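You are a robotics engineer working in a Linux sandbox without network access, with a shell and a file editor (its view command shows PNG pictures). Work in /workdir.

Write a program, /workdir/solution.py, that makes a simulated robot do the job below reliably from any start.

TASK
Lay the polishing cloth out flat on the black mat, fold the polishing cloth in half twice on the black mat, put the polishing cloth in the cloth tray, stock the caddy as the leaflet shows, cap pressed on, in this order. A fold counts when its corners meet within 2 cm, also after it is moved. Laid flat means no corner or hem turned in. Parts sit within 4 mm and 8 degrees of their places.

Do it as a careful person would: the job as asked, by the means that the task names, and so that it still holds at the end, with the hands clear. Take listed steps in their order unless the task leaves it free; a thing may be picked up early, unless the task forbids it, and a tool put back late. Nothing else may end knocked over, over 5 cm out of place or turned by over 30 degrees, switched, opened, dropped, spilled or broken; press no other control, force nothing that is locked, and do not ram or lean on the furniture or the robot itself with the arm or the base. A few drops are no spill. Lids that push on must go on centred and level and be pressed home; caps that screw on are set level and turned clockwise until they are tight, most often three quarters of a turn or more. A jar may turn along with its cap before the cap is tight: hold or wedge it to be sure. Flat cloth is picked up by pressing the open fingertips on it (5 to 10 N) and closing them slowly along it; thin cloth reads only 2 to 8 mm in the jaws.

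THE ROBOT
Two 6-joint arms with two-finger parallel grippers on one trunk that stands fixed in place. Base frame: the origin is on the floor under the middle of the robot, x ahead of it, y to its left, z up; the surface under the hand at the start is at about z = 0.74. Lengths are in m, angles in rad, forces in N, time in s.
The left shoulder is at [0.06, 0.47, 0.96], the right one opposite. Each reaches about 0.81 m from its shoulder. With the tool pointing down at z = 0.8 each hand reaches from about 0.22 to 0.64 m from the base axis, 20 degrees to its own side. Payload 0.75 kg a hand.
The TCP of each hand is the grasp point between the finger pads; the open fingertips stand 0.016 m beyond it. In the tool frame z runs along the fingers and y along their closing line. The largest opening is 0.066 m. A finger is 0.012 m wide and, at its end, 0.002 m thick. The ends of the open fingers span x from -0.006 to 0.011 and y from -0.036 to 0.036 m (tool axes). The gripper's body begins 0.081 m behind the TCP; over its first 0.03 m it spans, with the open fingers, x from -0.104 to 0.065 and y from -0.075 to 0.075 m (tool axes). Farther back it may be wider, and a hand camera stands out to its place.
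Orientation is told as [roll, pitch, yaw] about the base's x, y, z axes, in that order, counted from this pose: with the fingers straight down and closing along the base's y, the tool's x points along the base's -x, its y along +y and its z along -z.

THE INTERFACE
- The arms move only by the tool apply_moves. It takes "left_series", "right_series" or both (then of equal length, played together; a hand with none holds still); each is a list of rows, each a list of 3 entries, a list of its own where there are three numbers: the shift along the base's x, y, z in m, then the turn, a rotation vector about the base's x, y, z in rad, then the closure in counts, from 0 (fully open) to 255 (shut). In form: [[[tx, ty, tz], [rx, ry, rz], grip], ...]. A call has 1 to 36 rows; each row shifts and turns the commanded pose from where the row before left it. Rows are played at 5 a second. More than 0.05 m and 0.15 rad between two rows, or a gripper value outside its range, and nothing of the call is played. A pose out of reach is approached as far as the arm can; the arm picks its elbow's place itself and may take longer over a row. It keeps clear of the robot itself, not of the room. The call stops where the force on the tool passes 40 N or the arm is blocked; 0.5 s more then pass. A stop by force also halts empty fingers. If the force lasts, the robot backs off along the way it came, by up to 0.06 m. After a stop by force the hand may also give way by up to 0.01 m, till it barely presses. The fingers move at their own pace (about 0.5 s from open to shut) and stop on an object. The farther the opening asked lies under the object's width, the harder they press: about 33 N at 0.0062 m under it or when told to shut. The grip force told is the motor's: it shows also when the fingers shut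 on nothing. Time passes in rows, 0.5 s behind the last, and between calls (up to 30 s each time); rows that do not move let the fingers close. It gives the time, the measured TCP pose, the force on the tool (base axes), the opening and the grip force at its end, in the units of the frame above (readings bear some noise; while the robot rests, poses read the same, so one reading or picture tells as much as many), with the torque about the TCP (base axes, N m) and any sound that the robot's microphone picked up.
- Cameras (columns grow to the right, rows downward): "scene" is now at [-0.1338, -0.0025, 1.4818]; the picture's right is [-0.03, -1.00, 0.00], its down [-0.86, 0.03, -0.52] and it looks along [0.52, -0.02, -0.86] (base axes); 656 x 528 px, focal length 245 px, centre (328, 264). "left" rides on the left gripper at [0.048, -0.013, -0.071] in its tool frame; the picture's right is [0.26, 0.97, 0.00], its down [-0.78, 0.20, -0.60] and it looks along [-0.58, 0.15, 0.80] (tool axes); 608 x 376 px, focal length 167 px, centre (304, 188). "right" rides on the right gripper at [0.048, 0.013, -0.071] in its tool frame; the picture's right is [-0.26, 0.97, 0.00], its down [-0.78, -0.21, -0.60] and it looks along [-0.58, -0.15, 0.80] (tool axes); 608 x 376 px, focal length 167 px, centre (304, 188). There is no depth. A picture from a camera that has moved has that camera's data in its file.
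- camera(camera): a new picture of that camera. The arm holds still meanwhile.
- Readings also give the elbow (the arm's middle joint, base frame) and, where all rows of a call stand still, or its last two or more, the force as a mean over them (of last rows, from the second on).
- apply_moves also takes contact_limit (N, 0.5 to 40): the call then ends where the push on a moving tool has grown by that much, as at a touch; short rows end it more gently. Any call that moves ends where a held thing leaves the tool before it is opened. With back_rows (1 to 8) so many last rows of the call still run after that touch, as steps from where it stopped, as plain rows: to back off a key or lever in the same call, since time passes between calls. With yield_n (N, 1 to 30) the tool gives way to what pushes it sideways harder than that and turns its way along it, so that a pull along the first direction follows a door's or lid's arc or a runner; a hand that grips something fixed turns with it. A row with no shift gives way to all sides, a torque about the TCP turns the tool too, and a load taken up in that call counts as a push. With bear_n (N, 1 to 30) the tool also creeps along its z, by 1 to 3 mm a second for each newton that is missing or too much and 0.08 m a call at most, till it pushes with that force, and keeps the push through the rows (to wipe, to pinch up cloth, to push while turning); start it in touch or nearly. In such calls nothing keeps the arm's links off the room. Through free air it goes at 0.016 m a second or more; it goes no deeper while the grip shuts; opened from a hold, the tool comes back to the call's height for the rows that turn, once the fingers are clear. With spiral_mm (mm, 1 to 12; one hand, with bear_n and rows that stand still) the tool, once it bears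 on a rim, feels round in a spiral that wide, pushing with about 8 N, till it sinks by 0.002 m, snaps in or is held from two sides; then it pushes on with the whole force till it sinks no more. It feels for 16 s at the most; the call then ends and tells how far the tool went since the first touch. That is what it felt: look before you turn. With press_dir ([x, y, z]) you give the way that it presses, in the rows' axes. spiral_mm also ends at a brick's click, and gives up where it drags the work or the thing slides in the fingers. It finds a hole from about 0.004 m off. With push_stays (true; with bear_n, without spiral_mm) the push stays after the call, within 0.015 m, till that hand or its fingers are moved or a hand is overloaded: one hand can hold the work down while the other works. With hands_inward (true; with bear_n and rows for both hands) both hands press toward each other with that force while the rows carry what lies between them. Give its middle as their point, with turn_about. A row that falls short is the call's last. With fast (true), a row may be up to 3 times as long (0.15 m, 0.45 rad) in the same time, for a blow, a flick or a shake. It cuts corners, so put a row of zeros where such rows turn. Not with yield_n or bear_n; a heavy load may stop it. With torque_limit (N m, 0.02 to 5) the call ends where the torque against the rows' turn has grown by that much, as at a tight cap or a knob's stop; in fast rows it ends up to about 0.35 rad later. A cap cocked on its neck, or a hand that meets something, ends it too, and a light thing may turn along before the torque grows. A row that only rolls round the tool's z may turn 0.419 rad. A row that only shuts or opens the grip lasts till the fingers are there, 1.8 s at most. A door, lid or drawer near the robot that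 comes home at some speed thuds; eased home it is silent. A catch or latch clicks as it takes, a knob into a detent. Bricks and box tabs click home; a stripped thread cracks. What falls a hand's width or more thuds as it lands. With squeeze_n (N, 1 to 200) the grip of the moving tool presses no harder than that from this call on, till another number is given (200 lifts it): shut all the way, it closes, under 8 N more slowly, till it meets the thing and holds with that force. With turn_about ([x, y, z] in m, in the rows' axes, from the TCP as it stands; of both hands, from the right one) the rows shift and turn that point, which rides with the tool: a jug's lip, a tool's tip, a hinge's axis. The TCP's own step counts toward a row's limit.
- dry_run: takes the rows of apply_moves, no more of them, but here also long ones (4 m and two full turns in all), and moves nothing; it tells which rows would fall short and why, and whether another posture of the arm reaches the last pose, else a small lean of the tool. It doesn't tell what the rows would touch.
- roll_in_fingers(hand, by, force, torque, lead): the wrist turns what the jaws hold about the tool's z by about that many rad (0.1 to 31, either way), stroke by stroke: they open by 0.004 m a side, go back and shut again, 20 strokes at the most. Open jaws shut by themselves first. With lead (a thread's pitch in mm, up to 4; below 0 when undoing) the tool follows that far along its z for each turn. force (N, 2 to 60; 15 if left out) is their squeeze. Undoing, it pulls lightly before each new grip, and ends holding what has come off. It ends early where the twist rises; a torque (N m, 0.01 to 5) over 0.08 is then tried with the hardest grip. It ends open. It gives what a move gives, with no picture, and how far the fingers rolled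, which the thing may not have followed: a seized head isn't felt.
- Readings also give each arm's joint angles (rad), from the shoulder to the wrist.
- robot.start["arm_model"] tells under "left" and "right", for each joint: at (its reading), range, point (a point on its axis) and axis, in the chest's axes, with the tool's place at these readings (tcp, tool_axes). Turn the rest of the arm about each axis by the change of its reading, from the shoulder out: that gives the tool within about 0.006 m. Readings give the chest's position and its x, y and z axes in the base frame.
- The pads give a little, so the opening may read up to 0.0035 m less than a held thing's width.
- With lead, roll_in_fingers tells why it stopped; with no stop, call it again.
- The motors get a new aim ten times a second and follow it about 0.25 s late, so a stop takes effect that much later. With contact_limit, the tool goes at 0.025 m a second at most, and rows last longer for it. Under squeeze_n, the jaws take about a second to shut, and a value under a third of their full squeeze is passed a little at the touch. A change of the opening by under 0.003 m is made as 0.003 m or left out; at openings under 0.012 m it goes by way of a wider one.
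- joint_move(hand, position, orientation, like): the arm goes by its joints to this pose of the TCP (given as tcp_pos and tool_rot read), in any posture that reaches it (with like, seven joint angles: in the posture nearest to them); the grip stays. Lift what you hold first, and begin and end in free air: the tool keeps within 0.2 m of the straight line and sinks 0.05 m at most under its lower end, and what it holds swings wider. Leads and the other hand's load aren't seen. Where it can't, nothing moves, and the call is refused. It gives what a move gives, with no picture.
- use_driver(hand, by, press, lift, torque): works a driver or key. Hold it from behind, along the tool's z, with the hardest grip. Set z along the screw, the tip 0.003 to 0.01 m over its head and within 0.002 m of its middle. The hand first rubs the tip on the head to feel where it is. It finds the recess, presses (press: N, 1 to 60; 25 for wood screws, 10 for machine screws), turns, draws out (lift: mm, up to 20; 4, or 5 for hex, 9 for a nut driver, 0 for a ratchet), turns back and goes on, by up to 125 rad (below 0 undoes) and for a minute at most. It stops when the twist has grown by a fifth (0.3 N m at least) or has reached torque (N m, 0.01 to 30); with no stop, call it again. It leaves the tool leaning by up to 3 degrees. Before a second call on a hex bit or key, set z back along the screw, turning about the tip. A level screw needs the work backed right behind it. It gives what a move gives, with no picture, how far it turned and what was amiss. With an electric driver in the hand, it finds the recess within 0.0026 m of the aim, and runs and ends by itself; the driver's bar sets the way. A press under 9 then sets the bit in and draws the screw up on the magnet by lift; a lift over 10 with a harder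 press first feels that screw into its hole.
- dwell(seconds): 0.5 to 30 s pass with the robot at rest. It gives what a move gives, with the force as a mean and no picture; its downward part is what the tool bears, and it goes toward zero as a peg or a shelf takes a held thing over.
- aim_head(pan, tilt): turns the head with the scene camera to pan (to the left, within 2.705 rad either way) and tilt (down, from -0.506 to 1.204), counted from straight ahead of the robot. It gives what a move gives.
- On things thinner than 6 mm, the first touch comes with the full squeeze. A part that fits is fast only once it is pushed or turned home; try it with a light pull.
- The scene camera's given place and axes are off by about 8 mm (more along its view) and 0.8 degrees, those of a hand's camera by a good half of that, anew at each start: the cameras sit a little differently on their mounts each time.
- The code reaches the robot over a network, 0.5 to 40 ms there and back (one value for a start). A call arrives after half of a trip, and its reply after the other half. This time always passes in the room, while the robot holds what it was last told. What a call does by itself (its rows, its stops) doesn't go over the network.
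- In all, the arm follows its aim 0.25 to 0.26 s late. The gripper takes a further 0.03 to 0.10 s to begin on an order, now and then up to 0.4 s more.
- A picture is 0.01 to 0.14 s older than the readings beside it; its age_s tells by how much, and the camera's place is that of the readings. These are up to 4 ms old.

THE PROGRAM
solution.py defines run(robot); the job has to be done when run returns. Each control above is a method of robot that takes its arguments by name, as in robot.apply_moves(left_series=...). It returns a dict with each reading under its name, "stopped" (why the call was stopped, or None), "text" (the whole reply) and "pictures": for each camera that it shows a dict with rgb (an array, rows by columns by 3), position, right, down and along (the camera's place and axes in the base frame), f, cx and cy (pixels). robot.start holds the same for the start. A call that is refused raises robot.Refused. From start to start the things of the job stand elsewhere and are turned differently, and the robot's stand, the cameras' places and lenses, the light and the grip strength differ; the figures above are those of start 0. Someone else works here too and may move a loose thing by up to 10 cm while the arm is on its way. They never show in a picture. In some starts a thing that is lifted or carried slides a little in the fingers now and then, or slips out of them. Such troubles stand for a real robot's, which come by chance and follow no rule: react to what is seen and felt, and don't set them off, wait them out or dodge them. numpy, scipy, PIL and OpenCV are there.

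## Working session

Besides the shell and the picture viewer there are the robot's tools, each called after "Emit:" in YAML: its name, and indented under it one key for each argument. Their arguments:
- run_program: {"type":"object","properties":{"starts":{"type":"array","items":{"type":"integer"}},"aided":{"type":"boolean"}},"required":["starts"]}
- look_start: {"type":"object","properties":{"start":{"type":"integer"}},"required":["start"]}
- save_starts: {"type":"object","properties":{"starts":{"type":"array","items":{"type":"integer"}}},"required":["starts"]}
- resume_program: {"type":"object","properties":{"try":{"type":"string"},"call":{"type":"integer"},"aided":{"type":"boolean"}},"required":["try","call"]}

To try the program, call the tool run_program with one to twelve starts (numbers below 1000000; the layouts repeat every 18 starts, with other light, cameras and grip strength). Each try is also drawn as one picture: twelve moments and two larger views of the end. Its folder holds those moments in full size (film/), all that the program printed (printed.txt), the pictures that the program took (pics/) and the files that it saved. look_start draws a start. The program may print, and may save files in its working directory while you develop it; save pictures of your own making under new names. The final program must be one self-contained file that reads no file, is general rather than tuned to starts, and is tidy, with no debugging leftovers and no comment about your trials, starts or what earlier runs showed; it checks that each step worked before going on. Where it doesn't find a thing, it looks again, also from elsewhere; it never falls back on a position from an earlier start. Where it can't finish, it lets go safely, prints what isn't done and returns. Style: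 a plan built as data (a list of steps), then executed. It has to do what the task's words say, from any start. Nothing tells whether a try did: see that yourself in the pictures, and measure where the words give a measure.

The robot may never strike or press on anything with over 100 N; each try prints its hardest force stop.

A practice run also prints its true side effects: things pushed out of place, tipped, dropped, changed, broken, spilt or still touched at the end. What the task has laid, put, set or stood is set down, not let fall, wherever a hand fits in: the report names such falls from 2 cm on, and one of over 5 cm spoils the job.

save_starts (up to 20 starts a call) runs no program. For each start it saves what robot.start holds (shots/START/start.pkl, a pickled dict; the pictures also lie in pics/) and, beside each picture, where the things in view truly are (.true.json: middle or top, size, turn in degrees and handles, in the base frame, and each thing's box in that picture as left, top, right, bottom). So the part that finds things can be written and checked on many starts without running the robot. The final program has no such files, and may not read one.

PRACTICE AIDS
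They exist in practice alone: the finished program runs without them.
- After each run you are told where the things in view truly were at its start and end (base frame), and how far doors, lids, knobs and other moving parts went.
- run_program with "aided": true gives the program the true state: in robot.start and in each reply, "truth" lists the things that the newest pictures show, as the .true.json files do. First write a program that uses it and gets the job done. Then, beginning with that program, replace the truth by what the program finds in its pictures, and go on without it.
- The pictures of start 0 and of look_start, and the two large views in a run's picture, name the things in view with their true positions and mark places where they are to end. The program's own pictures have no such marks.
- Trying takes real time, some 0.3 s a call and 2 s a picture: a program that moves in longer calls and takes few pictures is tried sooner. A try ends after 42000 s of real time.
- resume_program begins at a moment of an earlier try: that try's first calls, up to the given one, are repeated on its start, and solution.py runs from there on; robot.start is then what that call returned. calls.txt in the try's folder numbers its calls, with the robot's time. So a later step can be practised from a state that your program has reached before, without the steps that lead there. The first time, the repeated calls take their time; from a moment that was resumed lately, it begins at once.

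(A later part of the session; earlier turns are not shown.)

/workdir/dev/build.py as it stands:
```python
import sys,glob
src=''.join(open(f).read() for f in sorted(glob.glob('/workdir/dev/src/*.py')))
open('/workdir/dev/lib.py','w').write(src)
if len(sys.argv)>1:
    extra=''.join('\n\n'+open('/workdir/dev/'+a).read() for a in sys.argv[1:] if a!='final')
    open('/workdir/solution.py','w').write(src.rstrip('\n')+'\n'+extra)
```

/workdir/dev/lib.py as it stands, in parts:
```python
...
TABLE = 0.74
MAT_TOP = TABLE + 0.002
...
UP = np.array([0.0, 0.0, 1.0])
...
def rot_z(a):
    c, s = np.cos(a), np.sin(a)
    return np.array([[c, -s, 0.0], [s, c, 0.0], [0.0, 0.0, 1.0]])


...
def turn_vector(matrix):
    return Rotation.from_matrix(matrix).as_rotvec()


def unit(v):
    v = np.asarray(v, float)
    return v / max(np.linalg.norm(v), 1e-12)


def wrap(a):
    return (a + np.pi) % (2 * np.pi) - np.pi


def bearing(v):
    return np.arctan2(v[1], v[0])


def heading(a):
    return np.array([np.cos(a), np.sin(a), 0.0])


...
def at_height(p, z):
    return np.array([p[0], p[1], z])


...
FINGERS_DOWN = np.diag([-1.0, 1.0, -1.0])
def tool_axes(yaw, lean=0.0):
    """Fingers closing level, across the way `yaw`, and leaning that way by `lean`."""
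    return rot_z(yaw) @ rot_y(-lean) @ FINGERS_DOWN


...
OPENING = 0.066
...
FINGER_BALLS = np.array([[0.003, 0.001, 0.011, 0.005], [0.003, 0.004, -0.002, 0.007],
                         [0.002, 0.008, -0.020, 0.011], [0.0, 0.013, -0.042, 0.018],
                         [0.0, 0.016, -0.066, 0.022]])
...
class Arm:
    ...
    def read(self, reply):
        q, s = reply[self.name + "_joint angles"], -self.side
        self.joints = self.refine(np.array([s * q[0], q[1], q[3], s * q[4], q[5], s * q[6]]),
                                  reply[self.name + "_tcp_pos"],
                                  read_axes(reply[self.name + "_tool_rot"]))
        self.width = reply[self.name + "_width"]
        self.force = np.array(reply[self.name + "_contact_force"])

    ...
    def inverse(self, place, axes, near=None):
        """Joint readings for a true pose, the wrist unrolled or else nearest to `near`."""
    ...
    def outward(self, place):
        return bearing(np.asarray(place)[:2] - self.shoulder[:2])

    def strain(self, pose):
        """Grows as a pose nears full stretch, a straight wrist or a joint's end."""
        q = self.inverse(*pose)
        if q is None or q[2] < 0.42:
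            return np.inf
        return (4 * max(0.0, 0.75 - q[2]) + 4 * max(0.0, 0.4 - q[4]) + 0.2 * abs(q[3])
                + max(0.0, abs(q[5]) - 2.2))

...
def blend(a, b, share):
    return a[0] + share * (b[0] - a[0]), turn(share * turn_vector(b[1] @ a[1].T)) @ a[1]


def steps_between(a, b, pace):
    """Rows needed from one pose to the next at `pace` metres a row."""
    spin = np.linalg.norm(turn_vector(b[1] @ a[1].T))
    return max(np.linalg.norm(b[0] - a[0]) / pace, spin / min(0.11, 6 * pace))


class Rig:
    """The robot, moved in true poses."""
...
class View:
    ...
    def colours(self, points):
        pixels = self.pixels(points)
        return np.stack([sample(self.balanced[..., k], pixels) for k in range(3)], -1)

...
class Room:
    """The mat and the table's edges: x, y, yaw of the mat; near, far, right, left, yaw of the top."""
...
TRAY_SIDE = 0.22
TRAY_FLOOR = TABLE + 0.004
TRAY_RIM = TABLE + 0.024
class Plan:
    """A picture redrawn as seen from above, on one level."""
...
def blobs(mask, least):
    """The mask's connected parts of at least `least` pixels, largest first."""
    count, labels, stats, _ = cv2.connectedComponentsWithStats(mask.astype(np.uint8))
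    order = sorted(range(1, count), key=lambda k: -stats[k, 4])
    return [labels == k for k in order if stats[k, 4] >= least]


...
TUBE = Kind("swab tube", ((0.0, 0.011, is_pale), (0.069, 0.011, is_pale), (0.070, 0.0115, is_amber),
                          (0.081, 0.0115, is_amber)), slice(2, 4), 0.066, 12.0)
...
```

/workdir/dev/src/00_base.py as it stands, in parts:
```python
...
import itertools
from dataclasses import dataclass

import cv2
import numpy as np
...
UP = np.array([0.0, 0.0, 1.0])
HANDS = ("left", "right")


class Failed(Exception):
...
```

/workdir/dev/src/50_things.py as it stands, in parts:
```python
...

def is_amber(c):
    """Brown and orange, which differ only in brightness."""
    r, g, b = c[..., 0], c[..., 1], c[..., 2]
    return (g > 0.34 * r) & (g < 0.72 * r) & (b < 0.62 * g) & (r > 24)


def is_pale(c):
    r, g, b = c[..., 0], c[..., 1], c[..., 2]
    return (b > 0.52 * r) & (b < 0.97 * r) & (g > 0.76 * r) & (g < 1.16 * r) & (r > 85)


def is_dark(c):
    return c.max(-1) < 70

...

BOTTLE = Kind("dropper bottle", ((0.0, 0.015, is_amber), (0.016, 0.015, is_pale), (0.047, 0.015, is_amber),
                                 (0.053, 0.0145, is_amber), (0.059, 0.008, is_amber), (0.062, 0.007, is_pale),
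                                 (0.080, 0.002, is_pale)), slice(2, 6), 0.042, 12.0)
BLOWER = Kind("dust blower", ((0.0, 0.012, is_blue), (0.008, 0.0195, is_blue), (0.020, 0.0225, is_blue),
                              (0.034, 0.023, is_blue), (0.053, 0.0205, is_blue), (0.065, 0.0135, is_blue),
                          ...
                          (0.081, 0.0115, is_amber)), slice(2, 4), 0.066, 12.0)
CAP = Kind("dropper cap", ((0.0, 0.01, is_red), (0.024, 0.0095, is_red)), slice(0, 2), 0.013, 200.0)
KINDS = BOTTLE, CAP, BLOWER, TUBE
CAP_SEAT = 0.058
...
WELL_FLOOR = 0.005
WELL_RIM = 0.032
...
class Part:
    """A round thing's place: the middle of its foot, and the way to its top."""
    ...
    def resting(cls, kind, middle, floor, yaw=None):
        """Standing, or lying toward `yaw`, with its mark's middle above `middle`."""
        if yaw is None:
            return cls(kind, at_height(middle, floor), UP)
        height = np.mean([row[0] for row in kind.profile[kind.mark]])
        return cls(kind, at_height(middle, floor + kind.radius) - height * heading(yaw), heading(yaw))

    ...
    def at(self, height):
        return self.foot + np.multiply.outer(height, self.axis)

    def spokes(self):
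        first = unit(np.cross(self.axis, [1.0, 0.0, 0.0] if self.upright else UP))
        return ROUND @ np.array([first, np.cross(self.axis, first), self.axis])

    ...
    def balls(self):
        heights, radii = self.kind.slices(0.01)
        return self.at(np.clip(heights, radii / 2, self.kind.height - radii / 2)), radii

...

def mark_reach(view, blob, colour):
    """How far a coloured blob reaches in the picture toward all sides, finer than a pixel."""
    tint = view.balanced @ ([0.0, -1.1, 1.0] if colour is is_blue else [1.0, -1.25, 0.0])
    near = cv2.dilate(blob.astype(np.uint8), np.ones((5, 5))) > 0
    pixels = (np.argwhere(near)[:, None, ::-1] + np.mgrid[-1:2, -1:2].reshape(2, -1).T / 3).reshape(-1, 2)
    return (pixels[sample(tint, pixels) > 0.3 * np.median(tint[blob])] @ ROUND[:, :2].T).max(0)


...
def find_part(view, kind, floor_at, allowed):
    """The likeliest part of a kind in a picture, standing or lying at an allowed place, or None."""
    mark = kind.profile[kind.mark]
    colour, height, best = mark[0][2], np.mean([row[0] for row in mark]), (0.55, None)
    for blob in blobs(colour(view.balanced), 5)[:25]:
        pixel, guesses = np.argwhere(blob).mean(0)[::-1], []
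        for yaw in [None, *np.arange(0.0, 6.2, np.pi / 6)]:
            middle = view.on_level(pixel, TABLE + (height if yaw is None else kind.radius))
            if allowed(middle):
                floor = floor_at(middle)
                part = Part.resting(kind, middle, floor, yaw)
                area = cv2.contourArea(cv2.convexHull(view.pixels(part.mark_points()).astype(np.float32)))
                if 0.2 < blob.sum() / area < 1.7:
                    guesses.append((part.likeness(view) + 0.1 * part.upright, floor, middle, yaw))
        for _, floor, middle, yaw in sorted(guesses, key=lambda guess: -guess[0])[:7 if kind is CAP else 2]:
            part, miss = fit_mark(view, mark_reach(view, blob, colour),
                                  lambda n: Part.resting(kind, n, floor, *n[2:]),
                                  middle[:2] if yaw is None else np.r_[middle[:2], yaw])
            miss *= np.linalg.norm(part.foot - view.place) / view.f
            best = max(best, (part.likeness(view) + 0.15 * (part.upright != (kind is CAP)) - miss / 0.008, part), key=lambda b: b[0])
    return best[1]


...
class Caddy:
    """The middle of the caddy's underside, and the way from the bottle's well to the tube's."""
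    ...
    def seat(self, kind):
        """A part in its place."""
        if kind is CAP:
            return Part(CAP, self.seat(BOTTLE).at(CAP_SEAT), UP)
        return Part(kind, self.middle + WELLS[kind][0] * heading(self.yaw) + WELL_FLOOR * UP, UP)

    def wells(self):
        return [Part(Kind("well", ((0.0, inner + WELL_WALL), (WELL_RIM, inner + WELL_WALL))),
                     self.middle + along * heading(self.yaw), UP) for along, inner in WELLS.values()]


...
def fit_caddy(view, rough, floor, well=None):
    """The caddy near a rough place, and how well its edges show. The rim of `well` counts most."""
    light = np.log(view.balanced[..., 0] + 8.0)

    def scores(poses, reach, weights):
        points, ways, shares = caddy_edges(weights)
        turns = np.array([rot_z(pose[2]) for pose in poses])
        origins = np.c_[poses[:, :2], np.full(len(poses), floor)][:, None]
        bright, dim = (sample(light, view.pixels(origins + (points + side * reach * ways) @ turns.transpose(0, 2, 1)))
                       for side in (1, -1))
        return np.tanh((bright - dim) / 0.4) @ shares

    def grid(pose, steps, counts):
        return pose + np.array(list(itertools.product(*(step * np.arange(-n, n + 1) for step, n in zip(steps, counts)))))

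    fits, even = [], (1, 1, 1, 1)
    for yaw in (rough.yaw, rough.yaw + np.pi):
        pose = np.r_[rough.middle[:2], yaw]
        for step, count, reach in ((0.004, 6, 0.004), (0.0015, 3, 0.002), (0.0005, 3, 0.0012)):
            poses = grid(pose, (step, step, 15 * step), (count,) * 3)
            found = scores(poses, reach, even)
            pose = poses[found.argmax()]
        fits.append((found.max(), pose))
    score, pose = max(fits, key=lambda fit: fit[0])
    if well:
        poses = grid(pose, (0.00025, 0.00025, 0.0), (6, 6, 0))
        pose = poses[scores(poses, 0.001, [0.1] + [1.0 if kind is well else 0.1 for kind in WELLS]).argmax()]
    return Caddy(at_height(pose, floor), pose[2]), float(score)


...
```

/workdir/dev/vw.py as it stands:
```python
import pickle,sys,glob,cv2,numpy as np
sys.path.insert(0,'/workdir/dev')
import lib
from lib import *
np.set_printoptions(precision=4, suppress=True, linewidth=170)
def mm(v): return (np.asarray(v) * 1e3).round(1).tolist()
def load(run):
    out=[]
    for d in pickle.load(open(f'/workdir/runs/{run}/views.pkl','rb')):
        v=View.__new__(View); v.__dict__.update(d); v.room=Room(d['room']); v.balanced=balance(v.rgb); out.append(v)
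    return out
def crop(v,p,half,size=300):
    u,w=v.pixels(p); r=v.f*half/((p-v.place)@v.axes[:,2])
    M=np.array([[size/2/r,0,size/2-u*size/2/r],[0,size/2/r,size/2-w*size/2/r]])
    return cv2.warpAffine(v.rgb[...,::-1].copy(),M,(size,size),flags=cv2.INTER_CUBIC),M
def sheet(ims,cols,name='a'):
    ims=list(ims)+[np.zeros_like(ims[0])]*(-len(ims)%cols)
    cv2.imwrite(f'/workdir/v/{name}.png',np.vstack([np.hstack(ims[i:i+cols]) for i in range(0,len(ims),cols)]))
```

```bash
cd /workdir; python3 - <<'E'
p='/workdir/dev/src/50_things.py'; s=open(p).read()
a=s.index("def is_amber"); b=s.index("def is_pale")
s=s[:a]+'''def is_amber(c):
    return (c[..., 1] > 0.34 * c[..., 0]) & (c[..., 1] < 0.72 * c[..., 0]) & (c[..., 2] < 0.62 * c[..., 1])


def is_brown(c):
    return is_amber(c) & (c[..., 0] > 24) & (c[..., 0] < 128)


def is_orange(c):
    return is_amber(c) & (c[..., 0] > 115)


'''+s[b:]
a=s.index("BOTTLE = "); b=s.index("BLOWER = "); s=s[:a]+s[a:b].replace("is_amber","is_brown")+s[b:]
a=s.index("TUBE = "); b=s.index("CAP = "); s=s[:a]+s[a:b].replace("is_amber","is_orange")+s[b:]
s=s.replace("slice(0, 2), 0.013, 200.0","slice(0, 2), 0.012, 200.0")
s=s.replace('''def mark_reach(''','''def hollowness(view, cap):
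    """How much darker than its side a cap's foot looks, less the same for its top."""
    side = np.median(view.colours(cap.at(0.012) + 0.009 * cap.spokes())[:, 0])
    evidence = 0.0
    for height, way in ((0.0, -1), (CAP.height, 1)):
        facing = way * cap.axis @ unit(view.place - cap.at(height))
        if facing > 0.3:
            end = np.median(view.colours(cap.at(height) + 0.003 * cap.spokes())[:, 0])
            evidence -= way * facing * (0.6 - end / side)
    return evidence


def mark_reach(''')
s+='''def find_leaflet(view, room):
    """The nearest corner and the far left corner of the room that the leaflet takes up."""
    plan = Plan(view, TABLE, (room.mat[0] + 0.15, room.right + 0.02), (room.far - 0.03, room.left), 0.003)
    for part in blobs(ndimage.binary_opening(is_pale(view.colours(plan.places)), iterations=3), 600):
        places = plan.places[part]
        if places[:, 0].max() > room.far - 0.07 and np.ptp(places[:, 1]) > 0.2:
            return places.min(0), np.array([room.far, places[:, 1].max(), TABLE + 0.28])
    return np.array([room.far, room.right, TABLE]), np.array([room.far, room.left, TABLE + 0.28])


'''
open(p,'w').write(s)
E
cat > dev/src/55_plan.py <<'E'
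# ---------------------------------------------------------------- planning a part's way

GRIP_POINT = np.array([0.003, 0.0, 0.009])
PLATFORM = np.array([-1.0, -1.0, 0.0]), np.array([0.19, 1.0, 0.86])
CLEAR_HEIGHT = TABLE + 0.145
LEAN_STEP = np.pi / 18


def box_gaps(points, low, high):
    return np.linalg.norm(np.maximum(np.maximum(low - points, points - high), 0.0), axis=1)


class Clutter:
    """What a hand and its load have to keep clear of."""

    def __init__(self, job, load):
        self.job = job
        self.parts = [part for kind, part in job.parts.items() if kind is not load]
        self.wells = job.caddy.wells()

    def gap(self, balls):
        job, (middles, radii) = self.job, balls
        tray, yaw = job.tray
        half = np.array([TRAY_SIDE / 2, TRAY_SIDE / 2, TRAY_RIM - TRAY_FLOOR])
        gaps = [middles[:, 2] - TABLE - 0.1 * radii, middles[:, 1] - job.room.right - 0.008,
                box_gaps((middles - tray) @ rot_z(yaw), -half, half) - 0.003,
                box_gaps(middles, *PLATFORM), box_gaps(middles, *job.leaflet) - 0.01]
        gaps += [part.gaps(middles) - 0.004 for part in self.parts] + [well.gaps(middles) for well in self.wells]
        return float((np.min(gaps, 0) - radii).min())


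def opening_for(kind):
    return min(OPENING, 2 * kind.radius + 0.02)


def raised(pose, height):
    """The pose with the grip point at this height."""
    return pose[0] + (height - (pose[0] + pose[1] @ GRIP_POINT)[2]) * UP, pose[1]


def grip_axes(part):
    """The tool's axes for gripping a part, each with a key that is alike where the part sits alike in the jaws."""
    if abs(part.axis[2]) > 0.9:
        ways = [(yaw, 9 * int(np.sign(part.axis[2]))) for yaw in np.linspace(0, 2 * np.pi, 24, endpoint=False)]
    else:
        ways = [(bearing(part.axis), 0), (bearing(-part.axis), 18)]
        ways += [(bearing(part.axis) + side * np.pi / 2, None) for side in (-1, 1) if part.kind is CAP]
    for (yaw, pitch), lean in itertools.product(ways, range(-6, 7)):
        yield "ends" if pitch is None else (lean - pitch) % 36, tool_axes(yaw, lean * LEAN_STEP)


def grips_on(arm, part, clutter, opening):
    """The reachable, free poses on a part with their costs, best first, under the keys of `grip_axes`."""
    found = {}
    for key, axes in grip_axes(part):
        pose = part.at(part.kind.grip_height) - axes @ GRIP_POINT, axes
        cost = arm.strain(pose) + arm.strain(raised(pose, CLEAR_HEIGHT))
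        if np.isfinite(cost):
            middles, radii = arm.balls(arm.inverse(*pose), opening)
            gap = clutter.gap((middles, radii))
            palm = slice(2 * len(FINGER_BALLS), None)
            if gap > 0 and (part.gaps(middles[palm]) > radii[palm]).all():
                room = clutter.gap((middles[palm], radii[palm]))
                cost += 2 * (1 + axes[2, 2]) + (key == "ends") + max(0.0, 1 - room / 0.02) + max(0.0, 1 - gap / 0.008)
                found.setdefault(key, []).append((cost, pose))
    return {key: sorted(poses, key=lambda entry: entry[0])[:5] for key, poses in found.items()}


@dataclass
class Move:
    """A part's way: where it is and goes, the tool's poses there, and the height in between."""
    arm: Arm
    part: Part
    goal: Part
    pick: tuple
    place: tuple
    height: float

    def is_free(self, clutter):
        kind, before = self.part.kind, None
        middles, radii = self.part.balls()
        load = (middles - self.pick[0]) @ self.pick[1]
        for share in np.linspace(0, 1, 25):
            place, axes = blend(raised(self.pick, self.height), raised(self.place, self.height), share)
            joints = self.arm.inverse(place, axes)
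            if joints is None or joints[2] < 0.4 or before is not None and np.abs(joints - before).max() > 0.25:
                return False
            if min(clutter.gap(self.arm.balls(joints, 2 * kind.radius)),
                   clutter.gap((place + load @ axes.T, radii * 0.7 + 0.005))) < 0.002:
                return False
            before = joints
        return True


def plan_move(job, arm, part, goals, depth=0.0):
    """The easiest low way for an arm to bring a part to one of the goals, entering it by `depth`; or None."""
    kind, clutter = part.kind, Clutter(job, part.kind)
    picks, options = grips_on(arm, part, clutter, opening_for(kind)), []
    for goal in goals if picks else ():
        places = grips_on(arm, goal, clutter, 2 * kind.radius + 0.01)
        lowest = max(part.at(kind.grip_height)[2] + 0.035, goal.at(kind.grip_height)[2] + depth + 0.014)
        for key, rise in itertools.product(picks.keys() & places.keys(), (0.0, 0.025, 0.06, 0.095)):
            for (first, pick), (second, place) in itertools.product(picks[key], places[key]):
                cost = first + second + 15 * rise + 0.15 * np.linalg.norm(turn_vector(place[1] @ pick[1].T))
                options.append((cost, Move(arm, part, goal, pick, place, lowest + rise)))
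    moves = (move for _, move in sorted(options, key=lambda option: option[0])[:250])
    return next((move for move in moves if move.is_free(clutter)), None)


def relay_goals(job, part):
    """Places on the mat, between the arms, where the right hand can leave a part for the left."""
    kind, rig = part.kind, job.rig
    spots = [np.array([x, y, MAT_TOP]) for x, y in ((0.40, 0.03), (0.37, 0.0), (0.38, -0.05), (0.32, 0.04))]
    things = Clutter(job, kind)
    spots = [spot for spot in spots if all(thing.gaps(spot[None])[0] > 0.06 for thing in things.parts + things.wells)]
    if kind is CAP:
        return [Part.resting(kind, spot, MAT_TOP, rig.left.outward(spot) + side * np.pi / 2)
                for spot in spots[:1] for side in (-1, 1)]
    return [Part.resting(kind, spot, MAT_TOP) for spot in spots[:2]]


def entry_depth(kind):
    return BOTTLE.height - CAP_SEAT if kind is CAP else WELL_RIM - WELL_FLOOR


E
python3 dev/build.py; cat > dev/p4.py <<'E'
import sys,time,json; sys.path.insert(0,'/workdir/dev')
from vw import *
from types import SimpleNamespace as NS
def world(s):
    T={}
    for f in glob.glob(f'/workdir/shots/{s}/pics/*.true.json'):
        for t in json.load(open(f))['things']: T[t['name']]=t
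    if s==12: T['dropper cap']=dict(centre=[.686,-.524,.75],yaw=-96)
    st=pickle.load(open(f'/workdir/shots/{s}/start.pkl','rb'))
    rig=Rig(NS(start=st)); m=T['black mat']['top']
    job=NS(rig=rig,room=Room([m[0],m[1],0,.22,.993,-.647,.549,0]),leaflet=(np.array([.76,-.13,.74]),np.array([.99,.4,1.02])))
    t=T['cloth tray']; job.tray=(at_height(t.get('centre') or t['top'],TRAY_FLOOR),np.radians(t['yaw']))
    t=T['cleaning caddy']; job.caddy=Caddy(at_height(t['centre'],TABLE),np.radians(t['yaw']))
    job.parts={k:Part.resting(k,T[k.name]['centre'],TABLE,np.radians(T[k.name]['yaw']+90) if k is CAP else None) for k in KINDS}
    return job
def desc(m):
    if not m: return 'NONE'
    def d(p):
        R=p[1]@FINGERS_DOWN; yaw=bearing(np.cross(R[:,1],UP)); lean=np.arctan2(p[1][:,2]@heading(yaw),-p[1][2,2])
        return '%4d/%3d/%.1f'%(np.degrees(wrap(yaw-m.arm.outward(p[0]))),np.degrees(lean),m.arm.strain(p))
    return '%s>%s h%d'%(d(m.pick),d(m.place),(m.height-m.part.kind.grip_height-.74)*1e3)
if __name__=='__main__':
  for s in map(int,sys.argv[1:]):
    job=world(s); o=[]; t0=time.time()
    for k in KINDS:
        m=plan_move(job,job.rig.right,job.parts[k],relay_goals(job,job.parts[k])); o.append(k.name[-4:]+' R '+desc(m))
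        for g in (relay_goals(job,job.parts[k]) if k is CAP or not m else [m.goal])[:2]:
            o[-1]+='  L '+desc(plan_move(job,job.rig.left,g,[job.caddy.seat(k)],entry_depth(k)))
        job.parts[k]=job.caddy.seat(k)
    print(s,'%.0fs'%(time.time()-t0),'\n   '.join(o))
E
nproc; for g in "0 1 2" "3 4 5" "6 7 8" "9 10 11" "12 13 14" "15 16 17"; do OMP_NUM_THREADS=1 python3 dev/p4.py $g > v/p4_${g// /_}.txt & done; wait; cat v/p4_*.txt
```

```text
2
0 10s ttle R  -20/  0/0.0> -56/  0/0.0 h35  L   56/  0/0.0>  22/  0/0.0 h46
    cap R  112/-20/0.2> 161/-20/0.5 h33  L   90/ 40/0.1>  67/-50/0.1 h99  L  -90/ 40/0.1> -65/-50/0.1 h99
   ower R   47/ 20/0.1>   3/ 20/0.0 h35  L   86/-10/0.0>  13/ -9/0.0 h46
   tube R  -10/  0/0.0> -56/  0/0.0 h35  L  101/  0/0.0>  77/  0/0.0 h46
1 11s ttle R    0/  0/0.0> -56/  0/0.0 h60  L   56/  0/0.0>  16/  0/0.0 h46
    cap R   10/ 20/0.0> -18/ 20/0.0 h33  L   90/ 40/0.1>  90/-49/0.2 h99  L  -90/ 40/0.1> -87/-50/0.2 h99
   ower R    3/ 20/0.0> -10/ 20/0.0 h35  L   81/-10/0.0>  52/-10/0.0 h46
   tube R  134/-29/0.1> 123/-29/0.1 h60  L   67/  0/0.0>  43/  0/0.0 h46
2 9s ttle R    1/ 20/0.0> -10/ 20/0.0 h35  L   52/  0/0.0>  24/  0/0.0 h46
    cap R   82/ 20/0.1> -18/ 20/0.0 h33  L   90/ 40/0.1>  99/-49/0.2 h99  L  -90/ 40/0.1> -94/-50/0.2 h99
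   ower R  130/-19/0.1> 123/-20/0.1 h35  L  126/ -9/0.0> 105/ -9/0.0 h46
   tube R  137/-19/0.1>  92/-20/0.1 h60  L   -3/ 10/0.0> -24/ 10/0.0 h46
12 11s ttle R   28/ 10/0.0> -26/ 10/0.0 h35  L   11/ 20/0.0>  -1/ 20/0.0 h46
    cap R   -1/ 19/0.0> -18/ 20/0.0 h33  L   90/ 40/0.1> 117/-50/0.2 h99  L  -90/ 40/0.1>-105/-50/0.2 h99
   ower R  132/-19/0.1>  92/-20/0.1 h60  L  116/-10/0.0>  60/-10/0.0 h46
   tube R NONE  L   52/  0/0.0>  18/  0/0.0 h46  L   56/  0/0.0>  18/  0/0.0 h46
13 12s ttle R    0/  0/0.0> -56/  0/0.0 h60  L   56/  0/0.0>  15/  0/0.0 h46
    cap R   -2/ 20/0.0> -18/ 20/0.0 h33  L   90/ 40/0.1>  74/-50/0.1 h99  L  -90/ 40/0.1> -73/-50/0.1 h99
   ower R   -7/ 20/0.0> -10/ 20/0.0 h60  L   81/-10/0.0>  66/-10/0.0 h46
   tube R    5/  0/0.0> -56/  0/0.0 h60  L   86/  0/0.0>  57/  0/0.0 h46
14 15s ttle R   77/-29/0.1>-100/-29/0.1 h60  L   56/  0/0.0>  31/  0/0.0 h46
    cap R  -19/ 10/0.0> -18/ 10/0.0 h33  L   90/ 40/0.1>  90/-50/0.2 h99  L  -90/ 40/0.1>-102/-50/0.2 h99
   ower R  -30/-10/0.0> -86/-10/0.0 h35  L  116/-10/0.0>  69/-10/0.0 h106
   tube R   35/ 10/0.0> -11/ 10/0.0 h35  L NONE
15 10s ttle R   16/ 20/0.0> -10/ 20/0.0 h35  L    7/ 20/0.0>  -3/ 20/0.0 h46
    cap R  -28/ 10/0.0> -18/ 10/0.0 h33  L   90/ 40/0.1> 115/-50/0.2 h99  L  -90/ 40/0.1>-107/-50/0.2 h99
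   ower R    2/ 29/0.0>   4/ 29/0.0 h94  L  126/ -9/0.0> 111/-10/0.0 h46
   tube R   23/ 10/0.0> -26/ 10/0.0 h35  L  101/  0/0.0>  61/  0/0.0 h46
16 10s ttle R  -14/  0/0.0> -56/  0/0.0 h35  L   56/  0/0.0>   6/  0/0.0 h46
    cap R    7/ 19/0.0> -18/ 20/0.0 h92  L   90/ 40/0.1>  95/-50/0.2 h99  L  -90/ 40/0.1> -82/-50/0.2 h99
   ower R  -33/-10/0.0> -86/-10/0.0 h35  L   86/-10/0.0>  41/-10/0.0 h46
   tube R    8/ 20/0.0> -10/ 20/0.0 h35  L   67/  0/0.0>  32/  0/0.0 h46
17 9s ttle R   -5/ 40/0.0> -56/ 40/0.2 h60  L   22/ 10/0.0>   1/ 10/0.0 h46
    cap R   10/ 40/0.1>  72/ 40/0.1 h92  L   90/ 40/0.1> 105/-49/0.2 h99  L  -90/ 40/0.1>-117/-50/0.2 h99
   ower R  -93/-10/0.0>-131/-10/0.0 h35  L  116/-10/0.0>  87/-10/0.0 h46
   tube R    2/ 20/0.0> -10/ 20/0.0 h35  L   96/  0/0.0>  68/  0/0.0 h46
3 10s ttle R    4/ 29/0.0>   4/ 29/0.0 h35  L   52/  0/0.0>  14/  0/0.0 h46
    cap R   98/ 20/0.1> -18/ 19/0.0 h33  L   90/ 40/0.1>  89/-49/0.2 h99  L  -90/ 40/0.1> -89/-50/0.2 h99
   ower R  138/-19/0.1>  92/-20/0.1 h60  L  116/-10/0.0>  65/-10/0.0 h46
   tube R   20/ 10/0.0> -26/ 10/0.0 h35  L   86/  0/0.0>  56/  0/0.0 h46
4 24s ttle R   17/  0/0.0> -41/  0/0.0 h60  L   56/  0/0.0>  24/  0/0.0 h46
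    cap R  -40/ 10/0.0> -18/  9/0.0 h33  L   90/ 40/0.1>  98/-49/0.2 h99  L  -90/ 40/0.1> -94/-50/0.2 h99
   ower R  -79/-10/0.0>-131/-10/0.0 h35  L   86/-10/0.0>  48/-10/0.0 h106
   tube R  130/ -9/0.0> 107/-10/0.0 h60  L   86/  0/0.0>  43/  0/0.0 h105
5 6s ttle R   -2/ 29/0.0>   4/ 29/0.0 h35  L    7/ 10/0.0> -24/ 10/0.0 h46
    cap R  -73/ 10/0.0> -18/ 10/0.0 h33  L   90/ 40/0.1> 109/-50/0.2 h99  L  -90/ 40/0.1> -99/-50/0.2 h99
   ower R    6/ 29/0.0>   4/ 29/0.0 h35  L  126/ -9/0.0>  89/ -9/0.0 h71
   tube R    6/  0/0.0> -56/  0/0.0 h60  L  101/  0/0.0>  54/  0/0.0 h70
6 27s ttle R   -7/  0/0.0> -56/  0/0.0 h35  L   56/  0/0.0>  21/  0/0.0 h46
    cap R   41/ 10/0.0> -18/ 10/0.0 h92  L   90/ 40/0.1>  80/-50/0.2 h99  L  -90/ 40/0.1> -82/-50/0.2 h99
   ower R  133/-19/0.1>  92/-20/0.1 h60  L  116/-10/0.0>  75/-10/0.0 h106
   tube R   27/ 10/0.0> -11/ 10/0.0 h35  L NONE
7 8s ttle R  -13/  0/0.0> -56/  0/0.0 h35  L   56/  0/0.0>  21/  0/0.0 h46
    cap R   -2/ 20/0.0> -18/ 20/0.0 h33  L   90/ 40/0.1>  95/-49/0.2 h99  L  -90/ 40/0.1> -97/-50/0.2 h99
   ower R   57/-20/0.1>-101/-20/0.1 h60  L  131/ -9/0.0> -43/-10/0.0 h46
   tube R    4/  0/0.0> -56/  0/0.0 h35  L  101/  0/0.0>  55/  0/0.0 h70
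8 9s ttle R   -5/  0/0.0> -56/  0/0.0 h35  L   56/  0/0.0>  18/  0/0.0 h46
    cap R  111/ 20/0.1> -18/ 20/0.0 h33  L   90/ 40/0.1>  92/-49/0.2 h99  L  -90/ 40/0.1> -85/-50/0.2 h99
   ower R  131/ -9/0.0> 107/-10/0.0 h60  L  131/ -9/0.0> 102/-10/0.0 h106
   tube R    6/ 29/0.0>   3/ 29/0.0 h35  L NONE
9 10s ttle R  -14/  0/0.0> -56/  0/0.0 h35  L   11/ 10/0.0> -25/ 10/0.0 h46
    cap R  -26/ 10/0.0> -18/ 10/0.0 h128  L   90/ 40/0.1> 108/-50/0.2 h99  L  -90/ 40/0.1>-114/-50/0.2 h99
   ower R  -30/-10/0.0> -86/-10/0.0 h60  L  131/ -9/0.0>  98/ -9/0.0 h46
   tube R  127/-19/0.1>  92/-20/0.1 h35  L   56/  0/0.0>  29/  0/0.0 h46
10 9s ttle R   -6/  0/0.0> -56/  0/0.0 h35  L   11/ 20/0.0>  -9/ 20/0.0 h46
    cap R  -20/ 29/0.1> -18/ 29/0.1 h33  L   90/ 40/0.1> 109/-50/0.2 h99  L  -90/ 40/0.1>-113/-50/0.2 h99
   ower R  135/-19/0.1>  92/-20/0.1 h60  L  131/ -9/0.0>  91/ -9/0.0 h46
   tube R  129/-19/0.1> 123/-20/0.1 h35  L   52/  0/0.0>  13/  0/0.0 h46
11 9s ttle R  132/-19/0.1>  92/-20/0.1 h60  L   26/ 29/0.1>  -9/ 29/0.0 h46
    cap R  -86/ 20/0.1> -18/ 20/0.0 h33  L   90/ 40/0.1> 124/-50/0.2 h99  L  -90/ 40/0.1>-128/-50/0.2 h99
   ower R   15/ 20/0.0> -10/ 20/0.0 h35  L    7/ 20/0.0>  -7/ 20/0.0 h46
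   tube R   -1/  0/0.0> -56/  0/0.0 h35  L   56/  0/0.0>  24/  0/0.0 h46
```

```bash
cd /workdir; cat > dev/p5.py <<'E'
import sys; sys.path.insert(0,'/workdir/dev')
from p4 import *
for s in (6,14):
    job=world(s)
    for k in KINDS[:3]: job.parts[k]=job.caddy.seat(k)
    cl=Clutter(job,TUBE); g=grips_on(job.rig.left,job.caddy.seat(TUBE),cl,.033)
    print(s,{k:(len(v),round(v[0][0],1)) for k,v in g.items()})
job=world(12); cl=Clutter(job,TUBE); arm=job.rig.right; part=job.parts[TUBE]; out=[]
for key,axes in grip_axes(part):
    pose=part.at(.066)-axes@GRIP_POINT,axes; q=arm.inverse(*pose)
    if q is not None:
        m,r=arm.balls(q,.043); g=[cl.gap((m[i:i+1],r[i:i+1])) for i in range(len(r))]
        out.append((round(min(g),4),int(np.argmin(g)),key,np.degrees(bearing(axes[:,1])).round(),arm.strain(pose).round(2),arm.strain(raised(pose,CLEAR_HEIGHT))))
print(sorted(out)[-6:])
E
python3 dev/p5.py
```

```text
6 {28: (5, np.float64(0.4)), 29: (5, np.float64(0.2)), 30: (5, np.float64(0.5)), 21: (5, np.float64(1.5)), 22: (5, np.float64(1.1)), 23: (5, np.float64(0.8)), 24: (5, np.float64(0.5)), 25: (5, np.float64(0.2)), 26: (5, np.float64(0.1)), 27: (5, np.float64(2.1)), 31: (5, np.float64(0.8)), 32: (5, np.float64(1.1)), 33: (5, np.float64(1.4))}
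14 {27: (5, np.float64(0.0)), 28: (5, np.float64(0.1)), 32: (5, np.float64(1.1)), 33: (5, np.float64(1.4)), 26: (5, np.float64(0.1)), 29: (5, np.float64(0.2)), 23: (5, np.float64(0.7)), 24: (5, np.float64(0.5)), 25: (5, np.float64(0.3)), 30: (5, np.float64(0.4)), 21: (5, np.float64(1.5)), 22: (5, np.float64(1.1)), 31: (5, np.float64(0.7))}
[(-0.0001, 0, 23, np.float64(-165.0), np.float64(0.23), np.float64(0.18751068256235093)), (-0.0001, 5, 23, np.float64(165.0), np.float64(0.16), np.float64(0.14526572319410527)), (0.0053, 0, 33, np.float64(-0.0), np.float64(0.55), np.float64(0.34249219184694535)), (0.0055, 0, 22, np.float64(180.0), np.float64(0.22), np.float64(0.20112253579417183)), (0.0055, 0, 32, np.float64(-0.0), np.float64(0.39), np.float64(0.20104213929352768)), (0.0057, 0, 23, np.float64(180.0), np.float64(0.19), np.float64(0.16583368573115476))]
```

```bash
cd /workdir; python3 - <<'E'
p='/workdir/dev/src/55_plan.py'; s=open(p).read()
a=s.index("@dataclass\nclass Move"); b=s.index("def relay_goals")
s=s[:a]+'''@dataclass
class Move:
    """A part's way: where it is and goes, the tool's poses there, and its poses in between."""
    arm: Arm
    part: Part
    goal: Part
    pick: tuple
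    place: tuple
    route: list

    def is_free(self, clutter):
        middles, radii = self.part.balls()
        load, poses = (middles - self.pick[0]) @ self.pick[1], []
        for a, b in zip(self.route, self.route[1:]):
            poses += [blend(a, b, share) for share in np.linspace(0, 1, int(steps_between(a, b, 0.015)) + 2)]
        if clutter.gap((np.concatenate([place + load @ axes.T for place, axes in poses]),
                        np.tile(0.7 * radii + 0.005, len(poses)))) < 0.002:
            return False
        path = [self.arm.inverse(*pose) for pose in poses]
        if any(joints is None or joints[2] < 0.4 for joints in path) or np.abs(np.diff(path, axis=0)).max() > 0.25:
            return False
        return all(clutter.gap(self.arm.balls(joints, 2 * self.part.kind.radius)) > 0.002 for joints in path)


def routes_between(start, end):
    """The straight way from pose to pose, and ways that leave or arrive by a sidestep; each with its cost."""
    yield 0.0, [start, end]
    for (near, far), aside in itertools.product(((start, end), (end, start)), (0.0, 0.8, -0.8, 1.5, -1.5)):
        step = near[0] + 0.09 * heading(bearing(far[0] - near[0]) + aside), near[1]
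        yield 0.1 + 0.2 * abs(aside), [start, step, end]


def plan_move(job, arm, part, goals, depth=0.0):
    """The easiest low way for an arm to bring a part to one of the goals, entering it by `depth`; or None."""
    kind, clutter = part.kind, Clutter(job, part.kind)
    picks, pairs, options = grips_on(arm, part, clutter, opening_for(kind)), [], []
    for goal in goals if picks else ():
        places = grips_on(arm, goal, clutter, 2 * kind.radius + 0.01)
        for key in picks.keys() & places.keys():
            pairs += sorted(((first + second + 0.15 * np.linalg.norm(turn_vector(place[1] @ pick[1].T)), goal, pick, place)
                             for first, pick in picks[key] for second, place in places[key]), key=first_item)[:6:2]
    for (cost, goal, pick, place), rise in itertools.product(sorted(pairs, key=first_item)[:15], (0.0, 0.025, 0.06, 0.095)):
        height = rise + max(part.at(kind.grip_height)[2] + 0.035, goal.at(kind.grip_height)[2] + depth + 0.014)
        options += [(cost + 15 * rise + detour, Move(arm, part, goal, pick, place, route))
                    for detour, route in routes_between(raised(pick, height), raised(place, height))]
    return next((move for _, move in sorted(options, key=first_item) if move.is_free(clutter)), None)


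'''+s[b:]
s=s.replace("sorted(poses, key=lambda entry: entry[0])[:5]","sorted(poses, key=first_item)[:8]")
open(p,'w').write(s)
p='/workdir/dev/src/00_base.py'; s=open(p).read()
s=s.replace("from dataclasses import dataclass\n","from dataclasses import dataclass\nfrom operator import itemgetter\n").replace('HANDS = ("left", "right")\n','HANDS = ("left", "right")\nfirst_item = itemgetter(0)\n')
open(p,'w').write(s)
p='/workdir/dev/src/50_things.py'; s=open(p).read()
s=s.replace("key=lambda b: b[0]","key=first_item").replace("key=lambda fit: fit[0]","key=first_item").replace("key=lambda guess: -guess[0]","key=first_item, reverse=True")
open(p,'w').write(s)
p='/workdir/dev/p4.py'; s=open(p).read()
s=s.replace("'%s>%s h%d'%(d(m.pick),d(m.place),(m.height-m.part.kind.grip_height-.74)*1e3)","'h%d%s'%((m.route[0][0][2]-m.pick[0][2])*1e3,'v'*(len(m.route)-2))").replace("'\\n   '.join(o)","' | '.join(o)")
open(p,'w').write(s)
E
python3 dev/build.py; for g in "0 1 2 3 4 5 6 7 8" "9 10 11 12 13 14 15 16 17"; do OMP_NUM_THREADS=1 python3 dev/p4.py $g > v/q4_${g// /_}.txt & done; wait; cat v/q4_*.txt
```

```text
0 3s ttle R h35  L h44 |  cap R h35  L h99  L h99 | ower R h35  L h44 | tube R h35  L h43
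1 3s ttle R h35v  L h44 |  cap R h35  L h99  L h99 | ower R h35  L h44 | tube R h35v  L h43
2 3s ttle R h35  L h44 |  cap R h35  L h99  L h99 | ower R h35  L h44 | tube R h60  L h43
3 3s ttle R h35  L h44 |  cap R h35  L h99  L h99 | ower R h60  L h44 | tube R h35  L h43
4 3s ttle R h60  L h44 |  cap R h35  L h99  L h99 | ower R h35  L h44v | tube R h60  L h43v
5 3s ttle R h35  L h44 |  cap R h35  L h99  L h99 | ower R h35  L h44v | tube R h35v  L h43v
6 3s ttle R h35  L h44 |  cap R h35v  L h99  L h99 | ower R h35v  L h44v | tube R h35  L h43v
7 3s ttle R h35  L h44 |  cap R h35  L h99  L h99 | ower R h35v  L h44v | tube R h35  L h43v
8 3s ttle R h35  L h44 |  cap R h35  L h99  L h99 | ower R h60  L h44v | tube R h35  L h43v
9 3s ttle R h35  L h44 |  cap R h35v  L h99  L h99 | ower R h35v  L h44 | tube R h35  L h43
10 3s ttle R h35  L h44 |  cap R h35  L h99  L h99 | ower R h60  L h44 | tube R h35  L h43
11 2s ttle R h35v  L h44 |  cap R h35  L h99  L h99 | ower R h35  L h44 | tube R h35  L h43
12 5s ttle R h35  L h44 |  cap R h35  L h99  L h99 | ower R h35v  L h44 | tube R NONE  L h43  L h43
13 3s ttle R h60  L h44 |  cap R h35  L h99  L h99 | ower R h35v  L h44 | tube R h60  L h43
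14 3s ttle R h60  L h44 |  cap R h35  L h99  L h99 | ower R h35  L h44v | tube R h35  L h43v
15 2s ttle R h35  L h44 |  cap R h35  L h99  L h99 | ower R h35v  L h44 | tube R h35  L h43
16 3s ttle R h35  L h44 |  cap R h94  L h99  L h99 | ower R h35  L h44 | tube R h35  L h43
17 3s ttle R h60  L h44 |  cap R h60v  L h99  L h99 | ower R h35  L h44 | tube R h35  L h43
```

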